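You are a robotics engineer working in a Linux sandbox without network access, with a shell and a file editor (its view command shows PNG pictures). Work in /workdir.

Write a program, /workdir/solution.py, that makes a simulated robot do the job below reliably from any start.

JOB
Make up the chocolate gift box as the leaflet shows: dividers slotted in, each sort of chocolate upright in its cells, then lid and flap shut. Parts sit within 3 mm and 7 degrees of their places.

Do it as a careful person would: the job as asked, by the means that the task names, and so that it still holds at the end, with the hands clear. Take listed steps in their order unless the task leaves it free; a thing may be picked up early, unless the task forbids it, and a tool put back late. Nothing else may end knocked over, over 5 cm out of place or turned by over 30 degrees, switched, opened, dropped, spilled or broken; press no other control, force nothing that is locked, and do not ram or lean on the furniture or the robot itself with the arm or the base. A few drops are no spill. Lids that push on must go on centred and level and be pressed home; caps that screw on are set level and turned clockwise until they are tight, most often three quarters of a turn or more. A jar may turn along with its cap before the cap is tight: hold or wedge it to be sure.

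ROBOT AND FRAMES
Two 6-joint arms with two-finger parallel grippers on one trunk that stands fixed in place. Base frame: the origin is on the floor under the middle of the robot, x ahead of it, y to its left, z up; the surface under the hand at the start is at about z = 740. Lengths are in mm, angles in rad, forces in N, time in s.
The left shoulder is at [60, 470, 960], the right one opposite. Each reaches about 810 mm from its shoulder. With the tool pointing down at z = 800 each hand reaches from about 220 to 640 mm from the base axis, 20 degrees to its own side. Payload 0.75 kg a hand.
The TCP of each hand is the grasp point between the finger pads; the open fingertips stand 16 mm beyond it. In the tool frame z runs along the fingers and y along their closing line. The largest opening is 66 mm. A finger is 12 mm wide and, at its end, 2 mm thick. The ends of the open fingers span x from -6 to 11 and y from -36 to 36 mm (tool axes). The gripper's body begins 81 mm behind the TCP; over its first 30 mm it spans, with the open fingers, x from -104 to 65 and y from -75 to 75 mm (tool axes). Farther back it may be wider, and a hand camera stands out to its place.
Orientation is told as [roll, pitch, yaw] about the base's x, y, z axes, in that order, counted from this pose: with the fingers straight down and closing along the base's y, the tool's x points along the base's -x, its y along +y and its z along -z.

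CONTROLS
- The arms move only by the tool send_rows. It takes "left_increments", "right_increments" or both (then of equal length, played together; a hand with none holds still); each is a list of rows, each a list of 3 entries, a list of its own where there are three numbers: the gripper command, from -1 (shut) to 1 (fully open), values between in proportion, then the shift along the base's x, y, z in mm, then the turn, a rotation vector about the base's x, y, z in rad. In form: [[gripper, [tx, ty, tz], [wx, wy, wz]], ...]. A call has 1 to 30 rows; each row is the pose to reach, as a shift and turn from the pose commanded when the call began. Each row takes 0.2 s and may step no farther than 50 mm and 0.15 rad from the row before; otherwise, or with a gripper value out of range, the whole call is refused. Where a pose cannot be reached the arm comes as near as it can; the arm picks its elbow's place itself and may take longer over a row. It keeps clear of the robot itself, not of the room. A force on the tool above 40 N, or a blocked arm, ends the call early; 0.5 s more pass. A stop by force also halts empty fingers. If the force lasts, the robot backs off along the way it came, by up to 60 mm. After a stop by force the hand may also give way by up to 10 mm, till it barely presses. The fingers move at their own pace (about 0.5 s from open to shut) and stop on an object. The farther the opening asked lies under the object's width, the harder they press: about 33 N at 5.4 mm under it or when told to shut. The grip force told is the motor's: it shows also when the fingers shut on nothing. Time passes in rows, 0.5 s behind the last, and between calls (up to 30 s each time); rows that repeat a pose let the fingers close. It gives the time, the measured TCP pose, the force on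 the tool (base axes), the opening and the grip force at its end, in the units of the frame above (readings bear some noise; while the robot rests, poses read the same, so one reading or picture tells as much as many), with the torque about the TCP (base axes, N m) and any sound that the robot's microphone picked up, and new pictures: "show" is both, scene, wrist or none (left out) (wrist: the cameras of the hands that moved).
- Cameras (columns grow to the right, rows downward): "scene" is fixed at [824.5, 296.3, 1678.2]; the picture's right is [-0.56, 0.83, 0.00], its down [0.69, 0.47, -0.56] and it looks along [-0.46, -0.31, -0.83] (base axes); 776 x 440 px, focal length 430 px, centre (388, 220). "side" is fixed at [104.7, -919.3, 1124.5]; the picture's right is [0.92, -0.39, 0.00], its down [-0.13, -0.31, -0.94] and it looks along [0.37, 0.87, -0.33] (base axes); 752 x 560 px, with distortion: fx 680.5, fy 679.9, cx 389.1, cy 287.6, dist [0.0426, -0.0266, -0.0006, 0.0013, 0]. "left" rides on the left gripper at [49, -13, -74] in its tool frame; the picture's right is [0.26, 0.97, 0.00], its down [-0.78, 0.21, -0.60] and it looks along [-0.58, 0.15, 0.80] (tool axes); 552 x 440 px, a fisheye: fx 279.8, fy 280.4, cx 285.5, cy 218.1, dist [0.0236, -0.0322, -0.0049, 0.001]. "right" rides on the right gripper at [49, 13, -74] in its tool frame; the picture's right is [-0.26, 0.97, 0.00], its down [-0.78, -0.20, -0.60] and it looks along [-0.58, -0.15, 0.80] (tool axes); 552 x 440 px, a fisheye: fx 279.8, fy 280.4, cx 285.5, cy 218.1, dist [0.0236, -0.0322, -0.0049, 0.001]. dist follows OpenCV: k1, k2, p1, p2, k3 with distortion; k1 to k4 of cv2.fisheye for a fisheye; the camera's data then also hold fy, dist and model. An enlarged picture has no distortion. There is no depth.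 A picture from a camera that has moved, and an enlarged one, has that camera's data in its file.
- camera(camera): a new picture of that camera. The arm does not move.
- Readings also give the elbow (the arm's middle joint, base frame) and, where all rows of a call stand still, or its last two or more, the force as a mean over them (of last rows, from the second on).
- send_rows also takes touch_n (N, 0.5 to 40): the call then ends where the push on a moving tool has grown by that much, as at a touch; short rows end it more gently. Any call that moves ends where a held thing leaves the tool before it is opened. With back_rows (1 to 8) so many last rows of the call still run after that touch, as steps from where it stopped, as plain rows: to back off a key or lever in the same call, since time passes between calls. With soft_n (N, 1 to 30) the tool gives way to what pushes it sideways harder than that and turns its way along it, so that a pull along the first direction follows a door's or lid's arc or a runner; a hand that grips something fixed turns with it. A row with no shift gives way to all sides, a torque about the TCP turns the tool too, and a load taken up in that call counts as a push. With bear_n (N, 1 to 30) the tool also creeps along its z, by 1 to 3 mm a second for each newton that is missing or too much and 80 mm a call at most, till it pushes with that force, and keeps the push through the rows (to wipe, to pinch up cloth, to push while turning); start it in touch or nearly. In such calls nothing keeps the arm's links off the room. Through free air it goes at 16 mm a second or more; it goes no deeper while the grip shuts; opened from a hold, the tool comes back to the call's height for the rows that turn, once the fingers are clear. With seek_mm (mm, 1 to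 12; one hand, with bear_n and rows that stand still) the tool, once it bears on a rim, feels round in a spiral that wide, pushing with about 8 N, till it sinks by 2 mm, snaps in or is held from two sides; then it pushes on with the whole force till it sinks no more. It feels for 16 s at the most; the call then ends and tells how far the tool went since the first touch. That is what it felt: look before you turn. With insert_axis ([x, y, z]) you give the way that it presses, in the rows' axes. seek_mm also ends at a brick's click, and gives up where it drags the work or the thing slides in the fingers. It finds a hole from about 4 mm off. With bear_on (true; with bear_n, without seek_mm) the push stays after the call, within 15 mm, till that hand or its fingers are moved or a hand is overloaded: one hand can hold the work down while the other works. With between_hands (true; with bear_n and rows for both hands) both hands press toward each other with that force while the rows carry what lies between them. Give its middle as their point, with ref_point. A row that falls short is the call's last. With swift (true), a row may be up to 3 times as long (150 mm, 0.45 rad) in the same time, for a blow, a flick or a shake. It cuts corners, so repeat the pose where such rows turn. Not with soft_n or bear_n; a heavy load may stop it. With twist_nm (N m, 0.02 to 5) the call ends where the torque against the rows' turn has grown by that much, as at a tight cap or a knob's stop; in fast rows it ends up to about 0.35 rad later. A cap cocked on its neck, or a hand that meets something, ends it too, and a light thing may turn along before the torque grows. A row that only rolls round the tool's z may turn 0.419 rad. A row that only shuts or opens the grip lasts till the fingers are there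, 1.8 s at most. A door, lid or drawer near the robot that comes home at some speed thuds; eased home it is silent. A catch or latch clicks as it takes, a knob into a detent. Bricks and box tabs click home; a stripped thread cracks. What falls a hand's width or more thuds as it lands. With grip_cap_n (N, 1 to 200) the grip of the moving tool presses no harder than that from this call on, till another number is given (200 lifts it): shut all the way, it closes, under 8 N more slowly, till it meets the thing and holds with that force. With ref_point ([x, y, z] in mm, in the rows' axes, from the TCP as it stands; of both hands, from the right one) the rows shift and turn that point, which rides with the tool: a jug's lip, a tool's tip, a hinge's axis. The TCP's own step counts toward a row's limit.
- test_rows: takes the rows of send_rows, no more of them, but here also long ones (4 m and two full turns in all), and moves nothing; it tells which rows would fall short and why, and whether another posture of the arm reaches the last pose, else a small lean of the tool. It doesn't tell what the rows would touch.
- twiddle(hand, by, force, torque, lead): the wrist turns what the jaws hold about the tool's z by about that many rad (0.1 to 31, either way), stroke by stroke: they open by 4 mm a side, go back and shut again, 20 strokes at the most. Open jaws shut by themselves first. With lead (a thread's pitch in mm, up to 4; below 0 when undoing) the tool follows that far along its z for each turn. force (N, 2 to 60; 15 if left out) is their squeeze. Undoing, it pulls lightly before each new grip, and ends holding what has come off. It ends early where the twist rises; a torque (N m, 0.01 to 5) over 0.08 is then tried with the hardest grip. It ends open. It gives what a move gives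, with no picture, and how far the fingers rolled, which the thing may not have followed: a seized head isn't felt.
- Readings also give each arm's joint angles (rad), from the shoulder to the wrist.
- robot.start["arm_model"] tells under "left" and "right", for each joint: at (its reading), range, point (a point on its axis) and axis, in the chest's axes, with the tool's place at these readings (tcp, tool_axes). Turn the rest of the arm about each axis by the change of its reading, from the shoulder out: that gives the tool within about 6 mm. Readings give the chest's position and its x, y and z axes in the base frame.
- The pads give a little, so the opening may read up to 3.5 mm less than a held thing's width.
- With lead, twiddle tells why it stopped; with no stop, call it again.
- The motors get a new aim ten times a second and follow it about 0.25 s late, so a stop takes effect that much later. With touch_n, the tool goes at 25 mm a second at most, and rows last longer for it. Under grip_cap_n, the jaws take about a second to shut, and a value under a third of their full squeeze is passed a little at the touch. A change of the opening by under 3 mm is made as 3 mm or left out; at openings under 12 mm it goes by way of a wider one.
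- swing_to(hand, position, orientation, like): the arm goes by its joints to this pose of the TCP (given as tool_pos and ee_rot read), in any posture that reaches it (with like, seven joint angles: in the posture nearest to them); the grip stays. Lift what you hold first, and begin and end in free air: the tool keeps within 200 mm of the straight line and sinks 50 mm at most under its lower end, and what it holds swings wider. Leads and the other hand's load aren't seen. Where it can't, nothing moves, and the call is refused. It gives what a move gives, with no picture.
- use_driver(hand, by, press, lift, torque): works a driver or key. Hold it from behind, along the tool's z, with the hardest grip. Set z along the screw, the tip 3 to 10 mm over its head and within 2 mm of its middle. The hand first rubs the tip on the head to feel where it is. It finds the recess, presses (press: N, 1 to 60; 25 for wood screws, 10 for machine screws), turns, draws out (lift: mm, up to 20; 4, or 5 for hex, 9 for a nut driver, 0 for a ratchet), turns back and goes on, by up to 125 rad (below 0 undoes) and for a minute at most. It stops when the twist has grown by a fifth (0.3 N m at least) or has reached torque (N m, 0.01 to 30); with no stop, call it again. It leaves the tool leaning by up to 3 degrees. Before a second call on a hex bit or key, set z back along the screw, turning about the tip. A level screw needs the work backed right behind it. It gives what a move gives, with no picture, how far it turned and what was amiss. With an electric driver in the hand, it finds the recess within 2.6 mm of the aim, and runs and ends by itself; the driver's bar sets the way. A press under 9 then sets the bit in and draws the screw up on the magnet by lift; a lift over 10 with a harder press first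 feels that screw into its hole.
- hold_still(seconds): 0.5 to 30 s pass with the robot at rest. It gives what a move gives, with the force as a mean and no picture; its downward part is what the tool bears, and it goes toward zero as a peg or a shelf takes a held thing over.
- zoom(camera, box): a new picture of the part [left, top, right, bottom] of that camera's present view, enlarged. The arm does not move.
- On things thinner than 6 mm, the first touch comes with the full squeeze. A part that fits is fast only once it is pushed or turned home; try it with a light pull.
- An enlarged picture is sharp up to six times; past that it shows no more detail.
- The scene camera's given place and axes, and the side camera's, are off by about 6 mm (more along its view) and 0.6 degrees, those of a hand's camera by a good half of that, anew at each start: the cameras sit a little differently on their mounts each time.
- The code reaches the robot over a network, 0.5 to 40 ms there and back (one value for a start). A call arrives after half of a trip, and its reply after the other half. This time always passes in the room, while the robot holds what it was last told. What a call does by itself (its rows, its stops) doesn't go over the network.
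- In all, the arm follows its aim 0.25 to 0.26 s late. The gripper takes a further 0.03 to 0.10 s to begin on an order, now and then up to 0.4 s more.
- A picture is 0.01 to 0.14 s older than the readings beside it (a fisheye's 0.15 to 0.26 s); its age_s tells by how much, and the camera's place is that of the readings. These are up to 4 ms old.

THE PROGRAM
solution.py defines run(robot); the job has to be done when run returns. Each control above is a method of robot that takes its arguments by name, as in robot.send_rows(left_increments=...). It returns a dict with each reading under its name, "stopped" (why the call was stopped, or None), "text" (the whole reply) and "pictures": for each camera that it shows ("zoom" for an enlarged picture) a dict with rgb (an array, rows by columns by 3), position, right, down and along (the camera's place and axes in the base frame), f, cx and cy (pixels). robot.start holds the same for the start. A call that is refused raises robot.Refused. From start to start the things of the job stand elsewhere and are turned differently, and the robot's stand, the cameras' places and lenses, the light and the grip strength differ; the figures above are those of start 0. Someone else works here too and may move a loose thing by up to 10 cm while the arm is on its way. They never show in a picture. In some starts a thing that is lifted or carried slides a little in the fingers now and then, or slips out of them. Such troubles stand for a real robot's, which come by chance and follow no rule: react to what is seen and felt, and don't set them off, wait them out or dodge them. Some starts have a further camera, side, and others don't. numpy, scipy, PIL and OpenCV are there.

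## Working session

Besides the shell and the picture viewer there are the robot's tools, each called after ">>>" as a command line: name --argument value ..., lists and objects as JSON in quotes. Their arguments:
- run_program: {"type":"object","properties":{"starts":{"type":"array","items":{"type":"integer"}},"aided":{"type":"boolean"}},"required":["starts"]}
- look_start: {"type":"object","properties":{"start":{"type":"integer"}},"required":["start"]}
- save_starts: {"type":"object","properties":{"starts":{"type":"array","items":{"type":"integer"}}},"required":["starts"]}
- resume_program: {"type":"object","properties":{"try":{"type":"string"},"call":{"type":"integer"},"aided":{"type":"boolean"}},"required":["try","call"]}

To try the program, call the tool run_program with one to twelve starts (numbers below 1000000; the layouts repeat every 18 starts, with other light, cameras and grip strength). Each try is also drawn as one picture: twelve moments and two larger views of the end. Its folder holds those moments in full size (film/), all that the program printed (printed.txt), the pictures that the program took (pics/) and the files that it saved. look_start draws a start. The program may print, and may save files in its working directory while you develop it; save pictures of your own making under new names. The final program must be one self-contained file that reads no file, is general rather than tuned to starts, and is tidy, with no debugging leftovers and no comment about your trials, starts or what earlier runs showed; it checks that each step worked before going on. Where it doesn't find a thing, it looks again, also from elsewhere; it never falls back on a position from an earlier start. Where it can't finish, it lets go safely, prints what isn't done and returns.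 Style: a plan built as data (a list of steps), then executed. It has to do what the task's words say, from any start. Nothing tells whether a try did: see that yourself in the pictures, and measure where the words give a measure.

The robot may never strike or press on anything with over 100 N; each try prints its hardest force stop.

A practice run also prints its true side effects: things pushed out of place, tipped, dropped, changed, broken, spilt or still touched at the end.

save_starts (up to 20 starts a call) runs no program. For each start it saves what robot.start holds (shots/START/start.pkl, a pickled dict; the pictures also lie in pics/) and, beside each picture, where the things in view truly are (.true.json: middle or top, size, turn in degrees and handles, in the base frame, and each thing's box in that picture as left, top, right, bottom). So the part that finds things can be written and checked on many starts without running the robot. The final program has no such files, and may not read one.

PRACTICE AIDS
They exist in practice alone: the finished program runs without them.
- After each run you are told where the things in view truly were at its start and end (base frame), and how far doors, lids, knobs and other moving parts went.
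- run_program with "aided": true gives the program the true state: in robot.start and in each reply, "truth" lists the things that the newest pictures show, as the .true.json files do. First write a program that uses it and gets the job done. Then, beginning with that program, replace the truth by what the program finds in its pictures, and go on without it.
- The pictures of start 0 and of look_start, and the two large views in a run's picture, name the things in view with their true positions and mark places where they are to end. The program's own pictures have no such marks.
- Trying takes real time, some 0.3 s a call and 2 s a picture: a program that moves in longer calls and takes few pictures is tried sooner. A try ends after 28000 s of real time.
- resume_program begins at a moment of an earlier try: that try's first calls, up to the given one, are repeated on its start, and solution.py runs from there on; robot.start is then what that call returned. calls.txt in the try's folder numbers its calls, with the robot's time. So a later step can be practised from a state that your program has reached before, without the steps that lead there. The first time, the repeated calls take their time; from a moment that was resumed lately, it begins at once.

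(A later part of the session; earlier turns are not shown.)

```bash
cd /workdir && wc -l src/*.py && cat src/l_pack.py
```

```text
    96 src/a_base.py
   175 src/b_arm.py
   167 src/c_view.py
   157 src/d_solids.py
   193 src/e_choc.py
   115 src/f_hand.py
   106 src/g_bench.py
   233 src/h_worker.py
   118 src/i_survey.py
   107 src/j_box.py
   157 src/k_div.py
   328 src/l_pack.py
   117 src/m_lid.py
    94 src/n_stock.py
    47 src/z_run.py
  2210 total


# ------------------------------------------------------------------ packing chocolates
# A chocolate is gripped across its axis. Its lean is the angle, about the closing line, from the
# fingers' line to its axis: zero when gripped from straight above its top. One that lies or stands
# on its head is gripped with the hand leaning one way and set down with it leaning the other way.

BEARING = 13.5              # where along the tool the pads bear on a chocolate
LEANS = np.radians(np.arange(-180, 180, 7.5))
SPINS = np.radians(np.arange(0, 360, 15))
SPUN = frame(about(2, SPINS))
DROPS = (2, 3.5, 5, 6.5, 8)  # how far over a cell's floor the fingers may let go, for want of room to open in it
OFF_CENTRE = 2.1            # how far from its cell's middle a chocolate may be seen to stand
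STEP_COST = 7.0             # what one more grip is worth, against cramped poses


def chocolate_hold(lean, shallower=0.0):
    """The pose in the tool of a chocolate that is gripped with this lean."""
    rotation = about(1, np.pi - np.asarray(lean))
    height = np.interp(np.abs(lean), [0.4, 1.0, 2.0], [19.0, 17.0, 12.5])
    return frame(rotation, (BEARING + shallower) * UP - height[..., None] * rotation[..., 2])


def gripper_balls(opening):
    """The gripper, with a margin round its body."""
    return np.vstack([finger_balls(opening), BODY + [0, 0, 0, 3]])


def lean_of(hold):
    return np.arctan2(hold[0, 2], -hold[2, 2])


def free_cell(bench, chocolate):
    """A cell for this sort that holds no other chocolate, or None."""
    others = [carry(inv(bench.box), each.middle) for each in bench.chocolates if each is not chocolate]
    return next((cell for cell, (sort, place) in enumerate(CELLS) if sort == chocolate.sort and cell not in bench.packed
                 and all(abs(other - place)[:2].max() > 25 for other in others)), None)


def free_spots(work, hand, chocolate=None):
    """A few roomy places where this hand can set a chocolate down and grip it anew."""
    bench = work.bench
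    supports = [(x, y, bench.supports([x, y, TABLE], 28)) for x, y in product(range(280, 521, 20), range(-420, 421, 20))]
    spots = np.array([[x, y, tops[0]] for x, y, tops in supports if tops in ([TABLE], [BOARD_TOP])])
    standing = [(pose, block, is_round) for pose, block, is_round in bench.obstacles([chocolate]) if block[1, 2] > 0]
    room = distances(standing, spots + 15 * UP, 90.0)
    room = np.minimum(room, 30 + distances(bench.obstacles([chocolate]), spots + 14 * UP, 90.0) + 60 * (spots[:, 2] > TABLE))
    cost = (((norm(spots[:, :2] - hand.shoulder[:2], axis=1) - 400) / 70) ** 2 + ((spots[:, 0] - 400) / 80) ** 2
            + 0.004 * (90 - room) ** 2)
    chosen = []
    for spot in spots[np.argsort(cost)]:
        if len(chosen) < 3 and all(norm(spot - other) > 55 for other in chosen):
            chosen.append(spot)
    return chosen


def ways_down(work, hand, chocolate, hold, spots):
    """The cheapest way to set down a chocolate that is held so: (cost, its pose there, its cell or None)."""
    lean, cell = lean_of(hold), free_cell(work.bench, chocolate)
    balls, without, ways = gripper_balls(30), [chocolate, "hand"], [(np.inf, None, None)]

    def consider(cost, poses, cell=None, **margins):
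        cost = cost + work.rate(hand, poses @ inv(hold), balls, without, **margins)
        ways.append((cost.min(), poses[cost.argmin()], cell))

    if abs(lean) < 0.55 and cell is not None:
        seen_end_on = 2.5 * np.exp(-((lean - 0.48) / 0.2) ** 2)
        drops = np.repeat(DROPS, len(SPINS))
        poses = shifted(np.tile(work.bench.box @ flat(*CELLS[cell][1]) @ SPUN, (len(DROPS), 1, 1)), np.outer(drops, UP))
        consider(4 * lean ** 2 + seen_end_on + 0.3 * drops, poses, cell, least=0.6, ample=3)
    for spot in spots:
        for tilt, steps in ((0, 1), (np.pi / 2, 2)):
            for short in (0, 0.2, 0.35):
                pitch = abs(lean) - tilt - short
                if abs(pitch) < 0.95 and (short == 0 or pitch > 0.45):
                    rotation = about(1, -np.sign(lean) * (tilt + short)) @ turn_onto(
                        about(1, lean - np.pi) @ hold[:3, 2], UP) @ about(1, lean - np.pi) @ hold[:3, :3]
                    lowest = (chocolate.hull(0) @ rotation.T)[:, 2].min()
                    poses = flat(*spot) @ SPUN @ frame(rotation, -10 * rotation[:, 2] * [1, 1, 0] - lowest * UP)
                    cost = STEP_COST * steps + 15 * short ** 2 + 2 * pitch ** 2
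                    if tilt:
                        cost = cost + next_grip_cost(work, hand, chocolate, spot, poses[:, :3, 2], balls)
                    consider(cost, poses, least=2, ample=10)
    return min(ways, key=lambda way: way[0])


def lying_turn(axis):
    """The rotation of a lying chocolate whose y axis is level."""
    return about(2, np.arctan2(axis[..., 1], axis[..., 0])) @ about(1, np.pi / 2)


def next_grip_cost(work, hand, chocolate, spot, axes, balls):
    """For each direction in which a chocolate could lie on a spot, the cost of the grip that rights it."""
    turns = lying_turn(axes)
    poses = frame(turns, spot + RADIUS * UP - 12 * turns[..., 2])
    return np.min([work.rate(hand, poses @ flat(0, 0, 0, spin) @ inv(chocolate_hold(lean)), balls, [chocolate, "hand"], ample=6)
                   for spin in (0, np.pi) for lean in (-0.85, 0.85)], 0)


def plan_grip(work, chocolate, hands):
    """The cheapest grip on a chocolate, its way down counted in: (cost, hand, tool pose, hold, opening)."""
    pose = chocolate.pose
    if abs(chocolate.axis[2]) < 0.7:
        across = unit(np.cross(UP, chocolate.axis))
        pose = frame(np.stack([np.cross(across, chocolate.axis), across, chocolate.axis], 1), pose[:3, 3])
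    best = (np.inf,) + (None,) * 4
    for hand in hands:
        spots, onward = free_spots(work, hand, chocolate), {}
        for opening, shallower, least, penalty in ((44, 0, 2.5, 0), (35, 0, 1, 3), (31, 1.5, 0, 8)):
            if best[0] < penalty + STEP_COST * round(np.arccos(np.clip(chocolate.axis[2], -1, 1)) / (np.pi / 2)) + 2:
                break
            holds = chocolate_hold(LEANS, shallower)
            tools = (pose @ SPUN)[None] @ inv(holds)[:, None]
            fair = (tools[..., 2, 2] < -0.52) & (abs(tools[..., 2, 1]) < 0.55)
            cost = np.full(fair.shape, np.inf)
            cost[fair] = (work.rate(hand, tools[fair], gripper_balls(opening), [chocolate, "hand"], least, least + 6)
                          + penalty + 8 * tools[fair][:, 2, 1] ** 2 + 3 * (1 + tools[fair][:, 2, 2])
                          + 0.3 * np.arccos(np.clip(((tools[fair][:, :3, :3] * hand.pose[:3, :3]).sum((1, 2)) - 1) / 2, -1, 1)))
            for k in np.flatnonzero(cost.min(1) < best[0]):
                if k not in onward:
                    onward[k] = ways_down(work, hand, chocolate, holds[k], spots)[0]
                if cost[k].min() + onward[k] < best[0]:
                    best = cost[k].min() + onward[k], hand, tools[k, cost[k].argmin()], holds[k], opening
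    return best


def see_chocolate(work, hand, chocolate):
    """Looks at a loose chocolate and corrects what is known of it; returns how much higher this arm sees it."""
    view = work.look(hand, chocolate.middle + block_corners(np.outer([-1, 1], [38, 38, 12])))
    view = view.without(work.bench.covers(work.bench.box, view.pose[:3, 3], chocolate.middle))
    in_box = work.bench.in_box(chocolate.middle)
    tops = work.bench.supports(chocolate.middle, 0 if in_box else 30)
    found = identify(view, [np.r_[chocolate.middle[:2], top] for top in tops], 8 if in_box else 20, in_box)
    if found is None:
        raise Trouble(f"the {chocolate.sort} chocolate isn't where it was")
    if found.axis[2] > 0.7 and all(cell in work.bench.packed for cell, (sort, _) in enumerate(CELLS) if sort == found.sort):
        raise Trouble(f"there seems to be one {found.sort} chocolate too many")
    lowest = carry(found.pose, found.hull(0))[:, 2].min()
    rise = min((lowest - top for top in tops), key=abs) * UP
    chocolate.sort, chocolate.pose = found.sort, shifted(found.pose, -rise)
    return rise


def see_held_chocolate(hand, view):
    """Corrects the chocolate's pose in the hand."""
    if hand.width < 18:
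        raise Trouble("the chocolate is not in the hand")
    fits = []
    for swing in (0, 0.35, -0.35, 0.8, -0.8):
        hold = nudge([0, 0, BEARING, 0, swing, 0]) @ shifted(hand.hold, -BEARING * UP)
        fits.append(fit_chocolate(view, Chocolate(hand.held.sort, hand.pose @ hold), [3, 0.7, 2.5, 0.01, 0.07, 0.01],
                                  hand.pose[:3, :3]))
        if fits[-1][1] > 0.8:
            break
    found, share = max(fits, key=lambda each: each[1])
    if share < 0.45:
        raise Trouble("the chocolate isn't in the hand as it should be")
    dbg("   hold", (inv(hand.pose) @ found.pose)[:3, 3] - hand.hold[:3, 3], np.degrees([lean_of(hand.hold), lean_of(inv(hand.pose) @ found.pose)]), round(share, 2), len(fits))
    hand.hold = inv(hand.pose) @ found.pose


def pick_chocolate(work, chocolate):
    """Picks a chocolate up; returns the hand and how much higher it sees things there."""
    hands = work.hands if chocolate.middle[1] > -150 else [work.right]
    cost, hand, tool, hold, opening = plan_grip(work, chocolate, hands)
    for _ in range(4):
        if hand is None:
            raise Trouble(f"no hand can grip the {chocolate.sort} chocolate")
        work.park(work.other(hand))
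        hand.opening = 52
        work.travel(hand, work.backed_off(hand, tool, 42))
        rise, hover = see_chocolate(work, hand, chocolate), hand.pose
        cost, hand, tool, hold, opening = plan_grip(work, chocolate, [hand])
        dbg("   see", chocolate.sort, chocolate.middle, chocolate.axis, rise[2], round(cost, 1), hand and (hand.name, np.degrees(lean_of(hold)).round(), opening))
        if hand is not None and norm(turn_of(tool[:3, :3] @ hover[:3, :3].T)) < 0.3:
            break
    else:
        raise Trouble("the looks at a chocolate don't agree")
    tool = shifted(tool, rise)
    hand.opening = opening
    hand.settle(work.backed_off(hand, tool, 20), across=2.5, along=4, tries=2)
    hand.settle(tool, along=1)
    hand.grip(0, cap=5, rows=9)
    work.bench.chocolates.remove(chocolate)
    hand.take(chocolate, hold, np.array([[0, 0, 12.5, 16.0]]))
    hand.move(shifted(hand.pose, 28 * UP), step=8)
    see_held_chocolate(hand, work.look(hand, carry(hand.pose @ hold, chocolate.hull(10))))
    return hand, rise


def set_on_spot(work, hand, pose, rise):
    chocolate, tool = hand.held, shifted(pose @ inv(hand.hold), rise)
    work.travel(hand, shifted(tool, 22 * UP))
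    hand.settle(shifted(tool, 0.5 * UP), across=3, along=1.2, angle=0.05, tries=3)
    hand.grip(hand.width + 14, rows=5)
    hand.take(None)
    posture = np.eye(3) if pose[2, 2] > 0.7 else lying_turn(pose[:3, 2])
    place = carry(pose, 10 * UP)
    chocolate.pose = resting(chocolate.sort, posture, np.r_[place[:2], work.bench.supports(place)[0]])
    work.bench.chocolates.insert(0, chocolate)
    hand.move(work.backed_off(hand, hand.pose, 30))


def release_in_cell(work, hand):
    """Opens the fingers a little and lifts them. If they wedge between the dividers, they try higher up."""
    for _ in range(3):
        width = hand.width
        hand.grip(width + 3.6, rows=6)
        if hand.width > width + 2.6:
            break
        hand.grip(width - 2, rows=6)
        hand.settle(shifted(hand.pose, 3 * UP), along=1)
    hand.take(None)
    hand.move(shifted(hand.pose, 12 * UP), step=6)
    hand.opening = 50
    hand.move(shifted(hand.pose, 34 * UP))


def set_in_cell(work, hand, pose):
    """Sets the held chocolate into a cell, unless it turns out to have moved in the fingers."""
    place, box, planned = inv(work.bench.box) @ pose, work.bench.box, hand.hold

    def goal(lift):
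        return box @ shifted(place, lift * UP) @ inv(hand.hold)

    work.travel(hand, goal(38))
    for _ in range(3):
        view = work.look_at_box(hand)
        box = work.see_box(view)
        see_held_chocolate(hand, view)
        if norm(six_of(inv(planned) @ hand.hold) * [1, 1, 1, 10, 10, 0]) > 2.5:
            return
        far = hand.error(goal(38))[0]
        hand.settle(goal(30), across=2, along=3, tries=3)
        if far < 14:
            break
    hand.move(goal(3), step=8)
    hand.settle(goal(0), across=0.7, along=1, tries=10)
    dbg("   cell", six_of(inv(box @ levelled(place, FLOOR)) @ hand.pose @ hand.hold) * [1, 1, 1, 57, 57, 57], hand.width, 'yaw', round(np.degrees(yaw_of(place))))
    release_in_cell(work, hand)


def see_in_cell(work, view, box, sort, cell):
    """How far a chocolate of this sort stands from the middle of a cell; None if it isn't seen upright there."""
    place = CELLS[cell][1]
    wanted = Chocolate(sort, box @ flat(*place))
    view = view.without(work.bench.covers(box, view.pose[:3, 3], wanted.middle))
    score, guess = match_chocolate(view, colour_evidence(view), [wanted], 6)[0]
    found, share = max((fit_chocolate(view, start, [3, 3, 0.1, 0.002, 0.002, 0.001], box[:3, :3], CUP_TOP + 1, reach)
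                        for start, reach in ((guess, 2.5), (guess, 1.0), (wanted, 1.0))), key=lambda each: each[1])
    offset = carry(inv(box), found.pose[:3, 3])[:2] - place[:2]
    dbg("   placed", cell, sort, offset, round(share, 2), round(score, 2), truth_near(work.left, found.middle))
    return offset if share > 0.55 and abs(offset).max() < 7 else None


def check_cell(work, hand, sort, cell):
    view = work.look_at_box(hand)
    wanted = Chocolate(sort, work.bench.box @ flat(*CELLS[cell][1]))
    box = work.see_box(view.without([carry(wanted.pose, wanted.hull(4))]))
    return see_in_cell(work, view, box, sort, cell)


def pinch_to_middle(work, cell, offset, hands):
    """Shuts the fingertips on a chocolate's shoulders, round the middle of its cell; returns the hand."""
    bench, options = work.bench, []
    for hand, spin in product(hands, SPINS):
        along, across = about(2, -spin)[:2, :2] @ offset
        opening = round(2 * (RADIUS + abs(across)) + 1.5)
        grips = np.array([grip_pose(CELLS[cell][1] + 20.3 * UP, spin, lean) for lean in (0, -0.15, 0.15, -0.3, 0.3)])
        cost = work.rate(hand, bench.box @ grips, gripper_balls(opening), [bench.packed[cell], "hand"], least=0, ample=2)
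        options.append((cost.min() + 2 * along ** 2 + 0.3 * hands.index(hand), hand, grips[cost.argmin()], opening))
    cost, hand, grip, opening = min(options, key=lambda option: option[0])
    if not np.isfinite(cost):
        raise Trouble("the fingers have no room to centre a chocolate")
    work.park(work.other(hand))
    hand.opening = opening
    work.travel(hand, shifted(bench.box @ grip, 34 * UP))
    goal = work.see_box(work.look_at_box(hand)) @ grip
    hand.settle(shifted(goal, 9 * UP), across=0.8, along=2)
    hand.settle(goal, across=0.7, along=0.8, tries=7)
    hand.grip(2 * RADIUS - 3, cap=5, rows=7)
    release_in_cell(work, hand)
    return hand


def settle_cell(work, hand, sort, cell, offset):
    """Notes a chocolate as packed, and centres it where it stands too far out."""
    bench = work.bench
    for attempt in range(5):
        if offset is None:
            bench.packed.pop(cell, None)
            raise Trouble(f"the {sort} chocolate doesn't stand in its cell")
        bench.packed[cell] = Chocolate(sort, flat(*CELLS[cell][1] + np.r_[offset, 0]))
        if norm(offset) < OFF_CENTRE + 0.1 * attempt:
            return
        hand = pinch_to_middle(work, cell, offset, [hand, work.other(hand)])
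        offset = check_cell(work, hand, sort, cell)
    raise Trouble(f"the {sort} chocolate can't be centred")


def pack_chocolate(work, count):
    """Handles chocolates, strays in the box and then the easiest first, until so many are packed."""
    bench = work.bench
    for _ in range(7):
        if len(bench.packed) >= count:
            return
        if not bench.chocolates:
            raise Trouble("no loose chocolate is in sight")
        chocolate = min(bench.chocolates, key=lambda each: 3 * bench.misses_near(each.middle) - round(each.axis[2])
                        + norm(each.middle - bench.box[:3, 3]) / 1000 - 4 * bench.in_box(each.middle))
        bench.misses.append(chocolate.middle)
        hand, rise = pick_chocolate(work, chocolate)
        bench.misses.pop()
        for _ in range(4):
            cost, pose, cell = ways_down(work, hand, chocolate, hand.hold, free_spots(work, hand, chocolate))
            if pose is None:
                raise Trouble("there is no place to set the chocolate down")
            if cell is None:
                set_on_spot(work, hand, pose, rise)
            else:
                set_in_cell(work, hand, pose)
            if hand.held is None:
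                break
        else:
            raise Trouble("the chocolate keeps sliding in the fingers")
        if cell is not None:
            settle_cell(work, hand, chocolate.sort, cell, check_cell(work, hand, chocolate.sort, cell))
    raise Trouble("a chocolate doesn't come to stand in its cell")
```

```bash
cd /workdir && cat src/a_base.py src/b_arm.py src/n_stock.py src/z_run.py
```

```text
"""Makes up the chocolate gift box: dividers, chocolates, lid and flap.

The arms are soft and their readings are some millimetres and degrees off, so every
fine move is steered by fitting models of the parts to the hand cameras' pictures.
Lengths are in mm, angles in rad, and poses are 4 x 4 matrices.
"""
from copy import copy
from dataclasses import dataclass, field
from functools import cached_property, lru_cache
from itertools import product

import cv2
import numpy as np
from numpy.linalg import inv, norm
from scipy import ndimage
from scipy.optimize import least_squares
from scipy.spatial.transform import Rotation

TABLE = 740.0
UP = np.array([0.0, 0.0, 1.0])


class Trouble(Exception):
    """A step did not work out; the message says what was seen."""


# ------------------------------------------------------------------ geometry

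def turn(vector):
    return cv2.Rodrigues(np.asarray(vector, float))[0]


def turn_of(matrix):
    return Rotation.from_matrix(matrix).as_rotvec()


def frame(rotation=np.eye(3), origin=(0, 0, 0)):
    pose = np.zeros(rotation.shape[:-2] + (4, 4))
    pose[..., :3, :3], pose[..., :3, 3], pose[..., 3, 3] = rotation, origin, 1
    return pose


def flat(x, y, z, yaw=0.0):
    return frame(turn([0, 0, yaw]), [x, y, z])


def nudge(six):
    return frame(turn(six[3:]), six[:3])


def six_of(pose):
    return np.r_[pose[:3, 3], turn_of(pose[:3, :3])]


def shifted(pose, shift):
    return frame(pose[..., :3, :3], pose[..., :3, 3] + shift)


def carry(pose, points):
    """Points moved by a pose, or by each of a stack of poses."""
    origin = pose[:3, 3] if pose.ndim == 2 else pose[:, None, :3, 3]
    return np.asarray(points, float) @ pose[..., :3, :3].swapaxes(-1, -2) + origin


def unit(vector):
    vector = np.asarray(vector, float)
    return vector / np.maximum(norm(vector, axis=-1, keepdims=True), 1e-9)


def yaw_of(pose):
    return np.arctan2(pose[1, 0], pose[0, 0])


def levelled(pose, height=TABLE):
    return flat(pose[0, 3], pose[1, 3], height, yaw_of(pose))


def wrap(angle, period=2 * np.pi):
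    return (angle + period / 2) % period - period / 2


def angle_between(a, b):
    return np.arccos(np.clip(unit(a) @ unit(b), -1, 1))


def turn_onto(a, b):
    """The shortest rotation that takes direction a to direction b."""
    axis = np.cross(a, b)
    if norm(axis) < 1e-9:
        axis = np.cross(a, [0.6, 0.8, 0.0])
    return turn(unit(axis) * angle_between(a, b))


def tool_turn(yaw, pitch=0.0):
    """Fingers down, looking along yaw; a positive pitch leans the wrist toward the camera's side."""
    return turn([0, 0, yaw]) @ turn([0, -pitch, 0]) @ np.diag([-1.0, 1.0, -1.0])


# ------------------------------------------------------------------ arms

UPPER_ARM, FOREARM, HAND, ELBOW_SET = 305.9, 299.6, 199.6, 0.1974
FLANGE = np.array([[0.0, 0, 1], [0, 1, 0], [-1, 0, 0]])
JOINT_LOW = np.array([-1.9, -1.0, 0.62, -1.9, 0.25, -2.95])
JOINT_HIGH = np.array([1.9, 1.19, 2.75, 1.9, 2.12, 2.95])
OPEN = 66.0


def about(axis, angles):
    """Rotations about the x, y or z axis."""
    matrix = np.zeros(np.shape(angles) + (3, 3))
    a, b = (axis + 1) % 3, (axis + 2) % 3
    matrix[..., axis, axis] = 1
    matrix[..., a, a] = matrix[..., b, b] = np.cos(angles)
    matrix[..., b, a], matrix[..., a, b] = np.sin(angles), -np.sin(angles)
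    return matrix


def forward(shoulder, joints):
    """The tool pose for six joint angles (or for a stack of them)."""
    q = np.moveaxis(joints, -1, 0)
    upper, fore = about(2, q[0]) @ about(1, q[1] + ELBOW_SET), about(2, q[0]) @ about(1, q[1] + q[2] - np.pi / 2)
    rotation = fore @ about(0, q[3]) @ about(1, q[4]) @ about(0, q[5]) @ FLANGE
    return frame(rotation, shoulder + UPPER_ARM * upper[..., 2] + FOREARM * fore[..., 0] + HAND * rotation[..., 2])


def inverse(shoulder, pose):
    """Joint angles for a tool pose (or a stack of poses), elbow up."""
    w = pose[..., :3, 3] - HAND * pose[..., :3, 2] - shoulder
    waist, level, far = np.arctan2(w[..., 1], w[..., 0]), norm(w[..., :2], axis=-1), norm(w, axis=-1)
    upper = np.arctan2(level, w[..., 2]) - np.arccos(
        np.clip((UPPER_ARM ** 2 + far ** 2 - FOREARM ** 2) / (2 * UPPER_ARM * far), -1, 1))
    bend = np.arccos(np.clip((far ** 2 - UPPER_ARM ** 2 - FOREARM ** 2) / (2 * UPPER_ARM * FOREARM), -1, 1))
    fore = about(2, waist) @ about(1, upper + bend - np.pi / 2)
    m = fore.swapaxes(-1, -2) @ pose[..., :3, :3] @ FLANGE.T
    return np.stack([waist, upper - ELBOW_SET, bend + ELBOW_SET, np.arctan2(m[..., 1, 0], -m[..., 2, 0]),
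                     np.arccos(np.clip(m[..., 0, 0], -1, 1)), np.arctan2(m[..., 0, 1], m[..., 0, 2])], -1)


def subdivide(start, goal, step=49.0, angle=0.148):
    """Poses along the straight way from start to goal, in steps that a row allows."""
    shift, swing = goal[:3, 3] - start[:3, 3], turn_of(goal[:3, :3] @ start[:3, :3].T)
    count = int(np.ceil(max(norm(shift) / step, norm(swing) / angle, 1e-3)))
    return [frame(turn(swing * k / count) @ start[:3, :3], start[:3, 3] + shift * k / count)
            for k in range(1, count + 1)]


class Arm:
    """One arm. Poses are best estimates of the true ones; joint friction is made up for."""

    def __init__(self, robot, name):
        self.robot, self.name = robot, name
        self.side = 1 if name == "left" else -1
        self.shoulder = np.add(robot.start["arm_model"][name]["point"][1], robot.start["chest position"])
        self.bias = np.zeros(6)                                 # true joints less read joints
        self.sag = np.array([0, 18, 11, 0, 0, 0]) * 1e-3        # read less commanded, mid-friction
        self.band = np.array([5, 13, 6, 2, 2, 4]) * 1e-3        # half the friction band
        self.last_way = np.zeros(6)
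        self.opening, self.cap, self.clicked = OPEN, 200, False
        self.note(robot.start)
        self.command, self.adrift = self.read, True             # adrift: the command is only guessed

    def note(self, reply):
        rotation = Rotation.from_euler("xyz", reply[self.name + "_ee_rot"]).as_matrix() @ tool_turn(0)
        self.read = frame(rotation, reply[self.name + "_tool_pos"])
        self.joints = inverse(self.shoulder, self.read)
        self.width = reply[self.name + "_width"]
        self.clicked |= "click" in reply.get("text", "")
        self.reply = reply

    @property
    def pose(self):
        return self.pose_at(self.joints)

    def pose_at(self, joints):
        return forward(self.shoulder, joints + self.bias)

    def joints_for(self, pose):
        return inverse(self.shoulder, pose) - self.bias

    def slack(self, pose):
        """How far the joints stay from their limits; below zero the pose is out of reach."""
        q = self.joints_for(pose)
        return np.minimum(q - JOINT_LOW, JOINT_HIGH - q).min(-1)

    def play(self, commands, **options):
        """Sends commanded poses as rows."""
        grip = float(np.clip(2 * self.opening / OPEN - 1, -1, 1))
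        while commands:
            rows = []
            for pose in commands[:30]:
                swing = turn_of(pose[:3, :3] @ self.command[:3, :3].T)
                if rows and (norm(swing) > 2.6 or norm(swing - rows[-1][2]) > 0.1495):
                    break
                rows.append([grip, (pose[:3, 3] - self.command[:3, 3]).tolist(), swing.tolist()])
            self.note(self.robot.send_rows(**{self.name + "_increments": rows}, **options))
            if self.reply["stopped"] or "out of reach" in self.reply["text"]:
                self.command, self.adrift = forward(self.shoulder, self.joints - self.sag), True
                self.last_way[:] = 0
                raise Trouble(f"the {self.name} arm stopped: {self.reply['stopped'] or 'out of reach'}")
            self.command, commands = commands[len(rows) - 1], commands[len(rows):]

    def anchor(self):
        """In free air, sets the robot's own command to a known pose."""
        pose = forward(self.shoulder, self.joints - self.sag)
        angles = Rotation.from_matrix(pose[:3, :3] @ tool_turn(0)).as_euler("xyz")
        self.note(self.robot.swing_to(hand=self.name, position=pose[:3, 3].tolist(), orientation=angles.tolist(),
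                                      like=list(self.reply[self.name + "_joint angles"])))
        self.command, self.adrift = pose, False

    def follow(self, path, learn=True, still=6e-4):
        """Runs through joint positions, each joint leading by its friction."""
        began, before = self.joints, self.joints
        commands = [self.command]
        way = np.zeros(6)
        for index, q in enumerate(path):
            way = np.where(abs(q - before) > still, np.sign(q - before), way)
            goals = [q - self.sag + way * self.band]
            if index == 0 and len(path) > 1:
                goals.insert(0, before - self.sag + 0.8 * way * self.band)
            for goal in goals:
                commands += subdivide(commands[-1], forward(self.shoulder, goal))
            before = q
        self.play(commands[1:] + commands[-1:] * 3)         # rest, as pictures lag behind the readings
        if learn:
            missed = np.clip(self.joints - path[-1], -0.02, 0.02) * (way != 0)
            reversed_nearby = (way * self.last_way < 0) & (abs(path[-1] - began).max() < 0.1)
            wider = np.clip(self.band - 0.15 * missed * way * reversed_nearby, 0.001, 0.02) - self.band
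            self.band += wider
            self.sag += np.where(abs(missed) > 0.008, 0.8, [0.6, 0.6, 0.5, 0.5, 0.25, 0.5]) * missed
        self.last_way = np.where(way != 0, way, self.last_way)

    def move(self, *goals, step=12.0, learn=True):
        """Goes along straight ways through the goals."""
        poses = [self.pose]
        for goal in goals:
            poses += subdivide(poses[-1], goal, step, step / 200)
        path = self.joints_for(np.array(poses[1:]))
        if (path < JOINT_LOW - 0.09).any() or (path > JOINT_HIGH + [0, 0.03, 0, 0, 0.07, 0.09]).any():
            raise Trouble(f"the {self.name} arm can't reach there")
        self.follow(path, learn)

    def error(self, goal):
        """How far the hand is from a pose: across the fingers, along them, and in angle."""
        six = six_of(inv(goal) @ self.pose)
        return np.array([norm(six[:2] + 20 * six[4:2:-1] * [1, -1]), abs(six[2]), norm(six[3:])])

    def settle(self, goal, across=1.0, along=1.5, angle=0.03, tries=4):
        """Moves, then corrects until the readings agree with the goal; the later tries ask for less."""
        for tried in range(tries):
            if (self.error(goal) < np.multiply([across, along, angle], max(1, 0.6 + 0.14 * tried))).all():
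                break
            self.move(goal)

    def grip(self, opening, cap=None, rows=3):
        self.opening = opening
        options = {}
        if cap is not None and cap != self.cap:
            self.cap, options = cap, {"grip_cap_n": cap}
        rest, read = forward(self.shoulder, self.joints - self.sag), self.read
        try:
            self.play(subdivide(self.command, rest) + [rest] * (rows - 1), **options)
        except Trouble:
            if "left the tool" not in str(self.reply["stopped"]):
                raise
            self.command = read                 # a thing slid away from the closing fingers, which ends a call
            self.play(subdivide(self.command, rest) + [rest] * (rows - 1))

    @property
    def stalled(self):
        """Whether the fingers press on something."""
        return self.width > self.opening + 0.7 and self.reply[self.name + "_gripper_force"] > 1.5


# ------------------------------------------------------------------ taking stock

def look_into_box(work, hand):
    """A view from straight above the open box, and the box's pose in it."""
    bench = work.bench
    work.park(work.other(hand))
    hand.opening = OPEN
    work.travel(hand, work.viewpoint(hand, bench.box[:3, 3] + 20 * UP, 215, slant=0.12, azimuth=yaw_of(bench.box) + np.pi / 2))
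    view = work.look_at_box(hand)
    return view, work.see_box(view, 10)


def review_cells(work, view, box):
    """Notes anew which cells are filled as they should be; returns the chocolates that have strayed into others."""
    bench, strays = work.bench, []
    for cell, (sort, place) in enumerate(CELLS):
        if cell in bench.packed and see_in_cell(work, view, box, sort, cell) is not None:
            continue
        bench.packed.pop(cell, None)
        floor = carry(box, place)
        found = identify(view.without(bench.covers(box, view.pose[:3, 3], floor + 12 * UP)), [floor], 8, in_box=True)
        if found is not None:
            pose = inv(box) @ found.pose
            dbg("   stray", cell, found.sort, found.axis, pose[:3, 3] - place)
            if found.sort == sort and found.axis[2] > 0.95:
                bench.packed[cell] = Chocolate(sort, levelled(pose, FLOOR))
            else:
                strays.append(Chocolate(found.sort, bench.box @ pose))
    return strays


def inspect_box(work):
    """Checks every chocolate once more, and sets right what is amiss."""
    bench, hand = work.bench, work.right
    pack_chocolate(work, len(CELLS))
    view, box = look_into_box(work, hand)
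    offsets = {cell: see_in_cell(work, view, box, sort, cell) for cell, (sort, _) in enumerate(CELLS)}
    for cell, offset in offsets.items():
        if offset is None or norm(offset) > OFF_CENTRE + 0.2:
            sort, place = CELLS[cell]
            work.travel(hand, work.viewpoint(hand, carry(bench.box, place), 150, azimuth=yaw_of(bench.box) + np.pi / 2))
            settle_cell(work, hand, sort, cell, check_cell(work, hand, sort, cell))


def put_down(work, hand):
    """Lowers what the hand holds on to the table, as it hangs, and lets go."""
    if hand.held != "box":
        lowest = (carry(hand.pose, hand.balls()[:, :3])[:, 2] - hand.balls()[:, 3]).min()
        load = carry(hand.pose @ hand.hold, hand.held_balls[:, :3].mean(0))
        goal = shifted(hand.pose, free_spots(work, hand)[0] - [*load[:2], lowest])
        work.travel(hand, shifted(goal, 25 * UP))
    else:
        work.bench.box = levelled(hand.pose @ hand.hold)
        goal = work.bench.box @ inv(hand.hold)
    hand.settle(goal, across=4, along=2, angle=0.06, tries=2)
    work.let_go(hand, hand.width + 14, 42)


def free_hands(work, keep_divider):
    """Gets both hands clear of the things; a divider may stay in the hand, as it can't stand on its own."""
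    for hand in work.hands:
        if hand.held is not None and hand.width < (18 if isinstance(hand.held, Chocolate) else 0.6):
            hand.take(None)
        if hand.held == "box":
            put_down(work, hand)
        if hand.held is None and hand.stalled:
            release_in_cell(work, hand)
        if clearance(work.bench.obstacles(), hand.pose[None], hand.balls())[0] < 10:
            hand.move(hand.pose_at(work.raised(hand, hand.pose, hand.pose[2, 3] + 36)), step=8, learn=False)
    for hand in work.hands:
        if hand.held is not None and not (keep_divider and isinstance(hand.held, Divider)):
            put_down(work, hand)
        work.park(hand)


def take_stock(work, attempt):
    """After trouble, finds out anew where everything is."""
    bench = work.bench
    free_hands(work, keep_divider=True)
    if not bench.boards:
        return
    if len(bench.packed) == len(CELLS) and bench.lid < LID_OPEN:
        return see_lid(work, work.right)
    try:
        view, box = look_into_box(work, work.right)
    except Trouble:
        work.find_box()
        view, box = look_into_box(work, work.right)
    if work.left.held is None:
        strays = review_cells(work, view, box) if len(bench.seated) == len(SLOTS) else []
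        survey(work, attempt)
        bench.chocolates = (strays + bench.chocolates)[:len(CELLS) - len(bench.packed)]


# ------------------------------------------------------------------ the plan

@dataclass
class Step:
    """An action checks its own result, and raises Trouble where it is amiss."""
    name: str
    action: object
    arguments: tuple = ()
    attempts: int = 5


PLAN = [Step("measure the fingers", Worker.measure_fingers, attempts=2),
        Step("find the box", Worker.find_box, attempts=2),
        Step("calibrate the arms", Worker.calibrate, attempts=3),
        Step("survey the table", survey),
        Step("draw the box near", draw_box_near),
        *[Step(f"slot in divider {slot + 1} ({kind})", seat_divider, (slot,)) for slot, (kind, _) in enumerate(SLOTS)],
        *[Step(f"pack chocolate {count}", pack_chocolate, (count,)) for count in range(1, len(CELLS) + 1)],
        Step("inspect the box", inspect_box),
        Step("shut the lid", shut_lid, attempts=3),
        Step("shut the flap", shut_flap, attempts=3)]


def perform(work, step):
    """Tries a step, taking stock after each failure; tells whether it was done."""
    for attempt in range(step.attempts):
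        try:
            if attempt:
                take_stock(work, attempt)
            step.action(work, *step.arguments)
            return True
        except Exception as trouble:
            print(f"{step.name}: {trouble}")
    return False


def run(robot):
    work, undone = Worker(robot), list(PLAN)
    while undone and perform(work, undone[0]):
        undone.pop(0)
    try:
        free_hands(work, keep_divider=False)
    except Exception as trouble:
        print(f"the hands could not be cleared: {trouble}")
    print("Not done: " + ", ".join(step.name for step in undone) if undone else "The box is made up and shut.")
```

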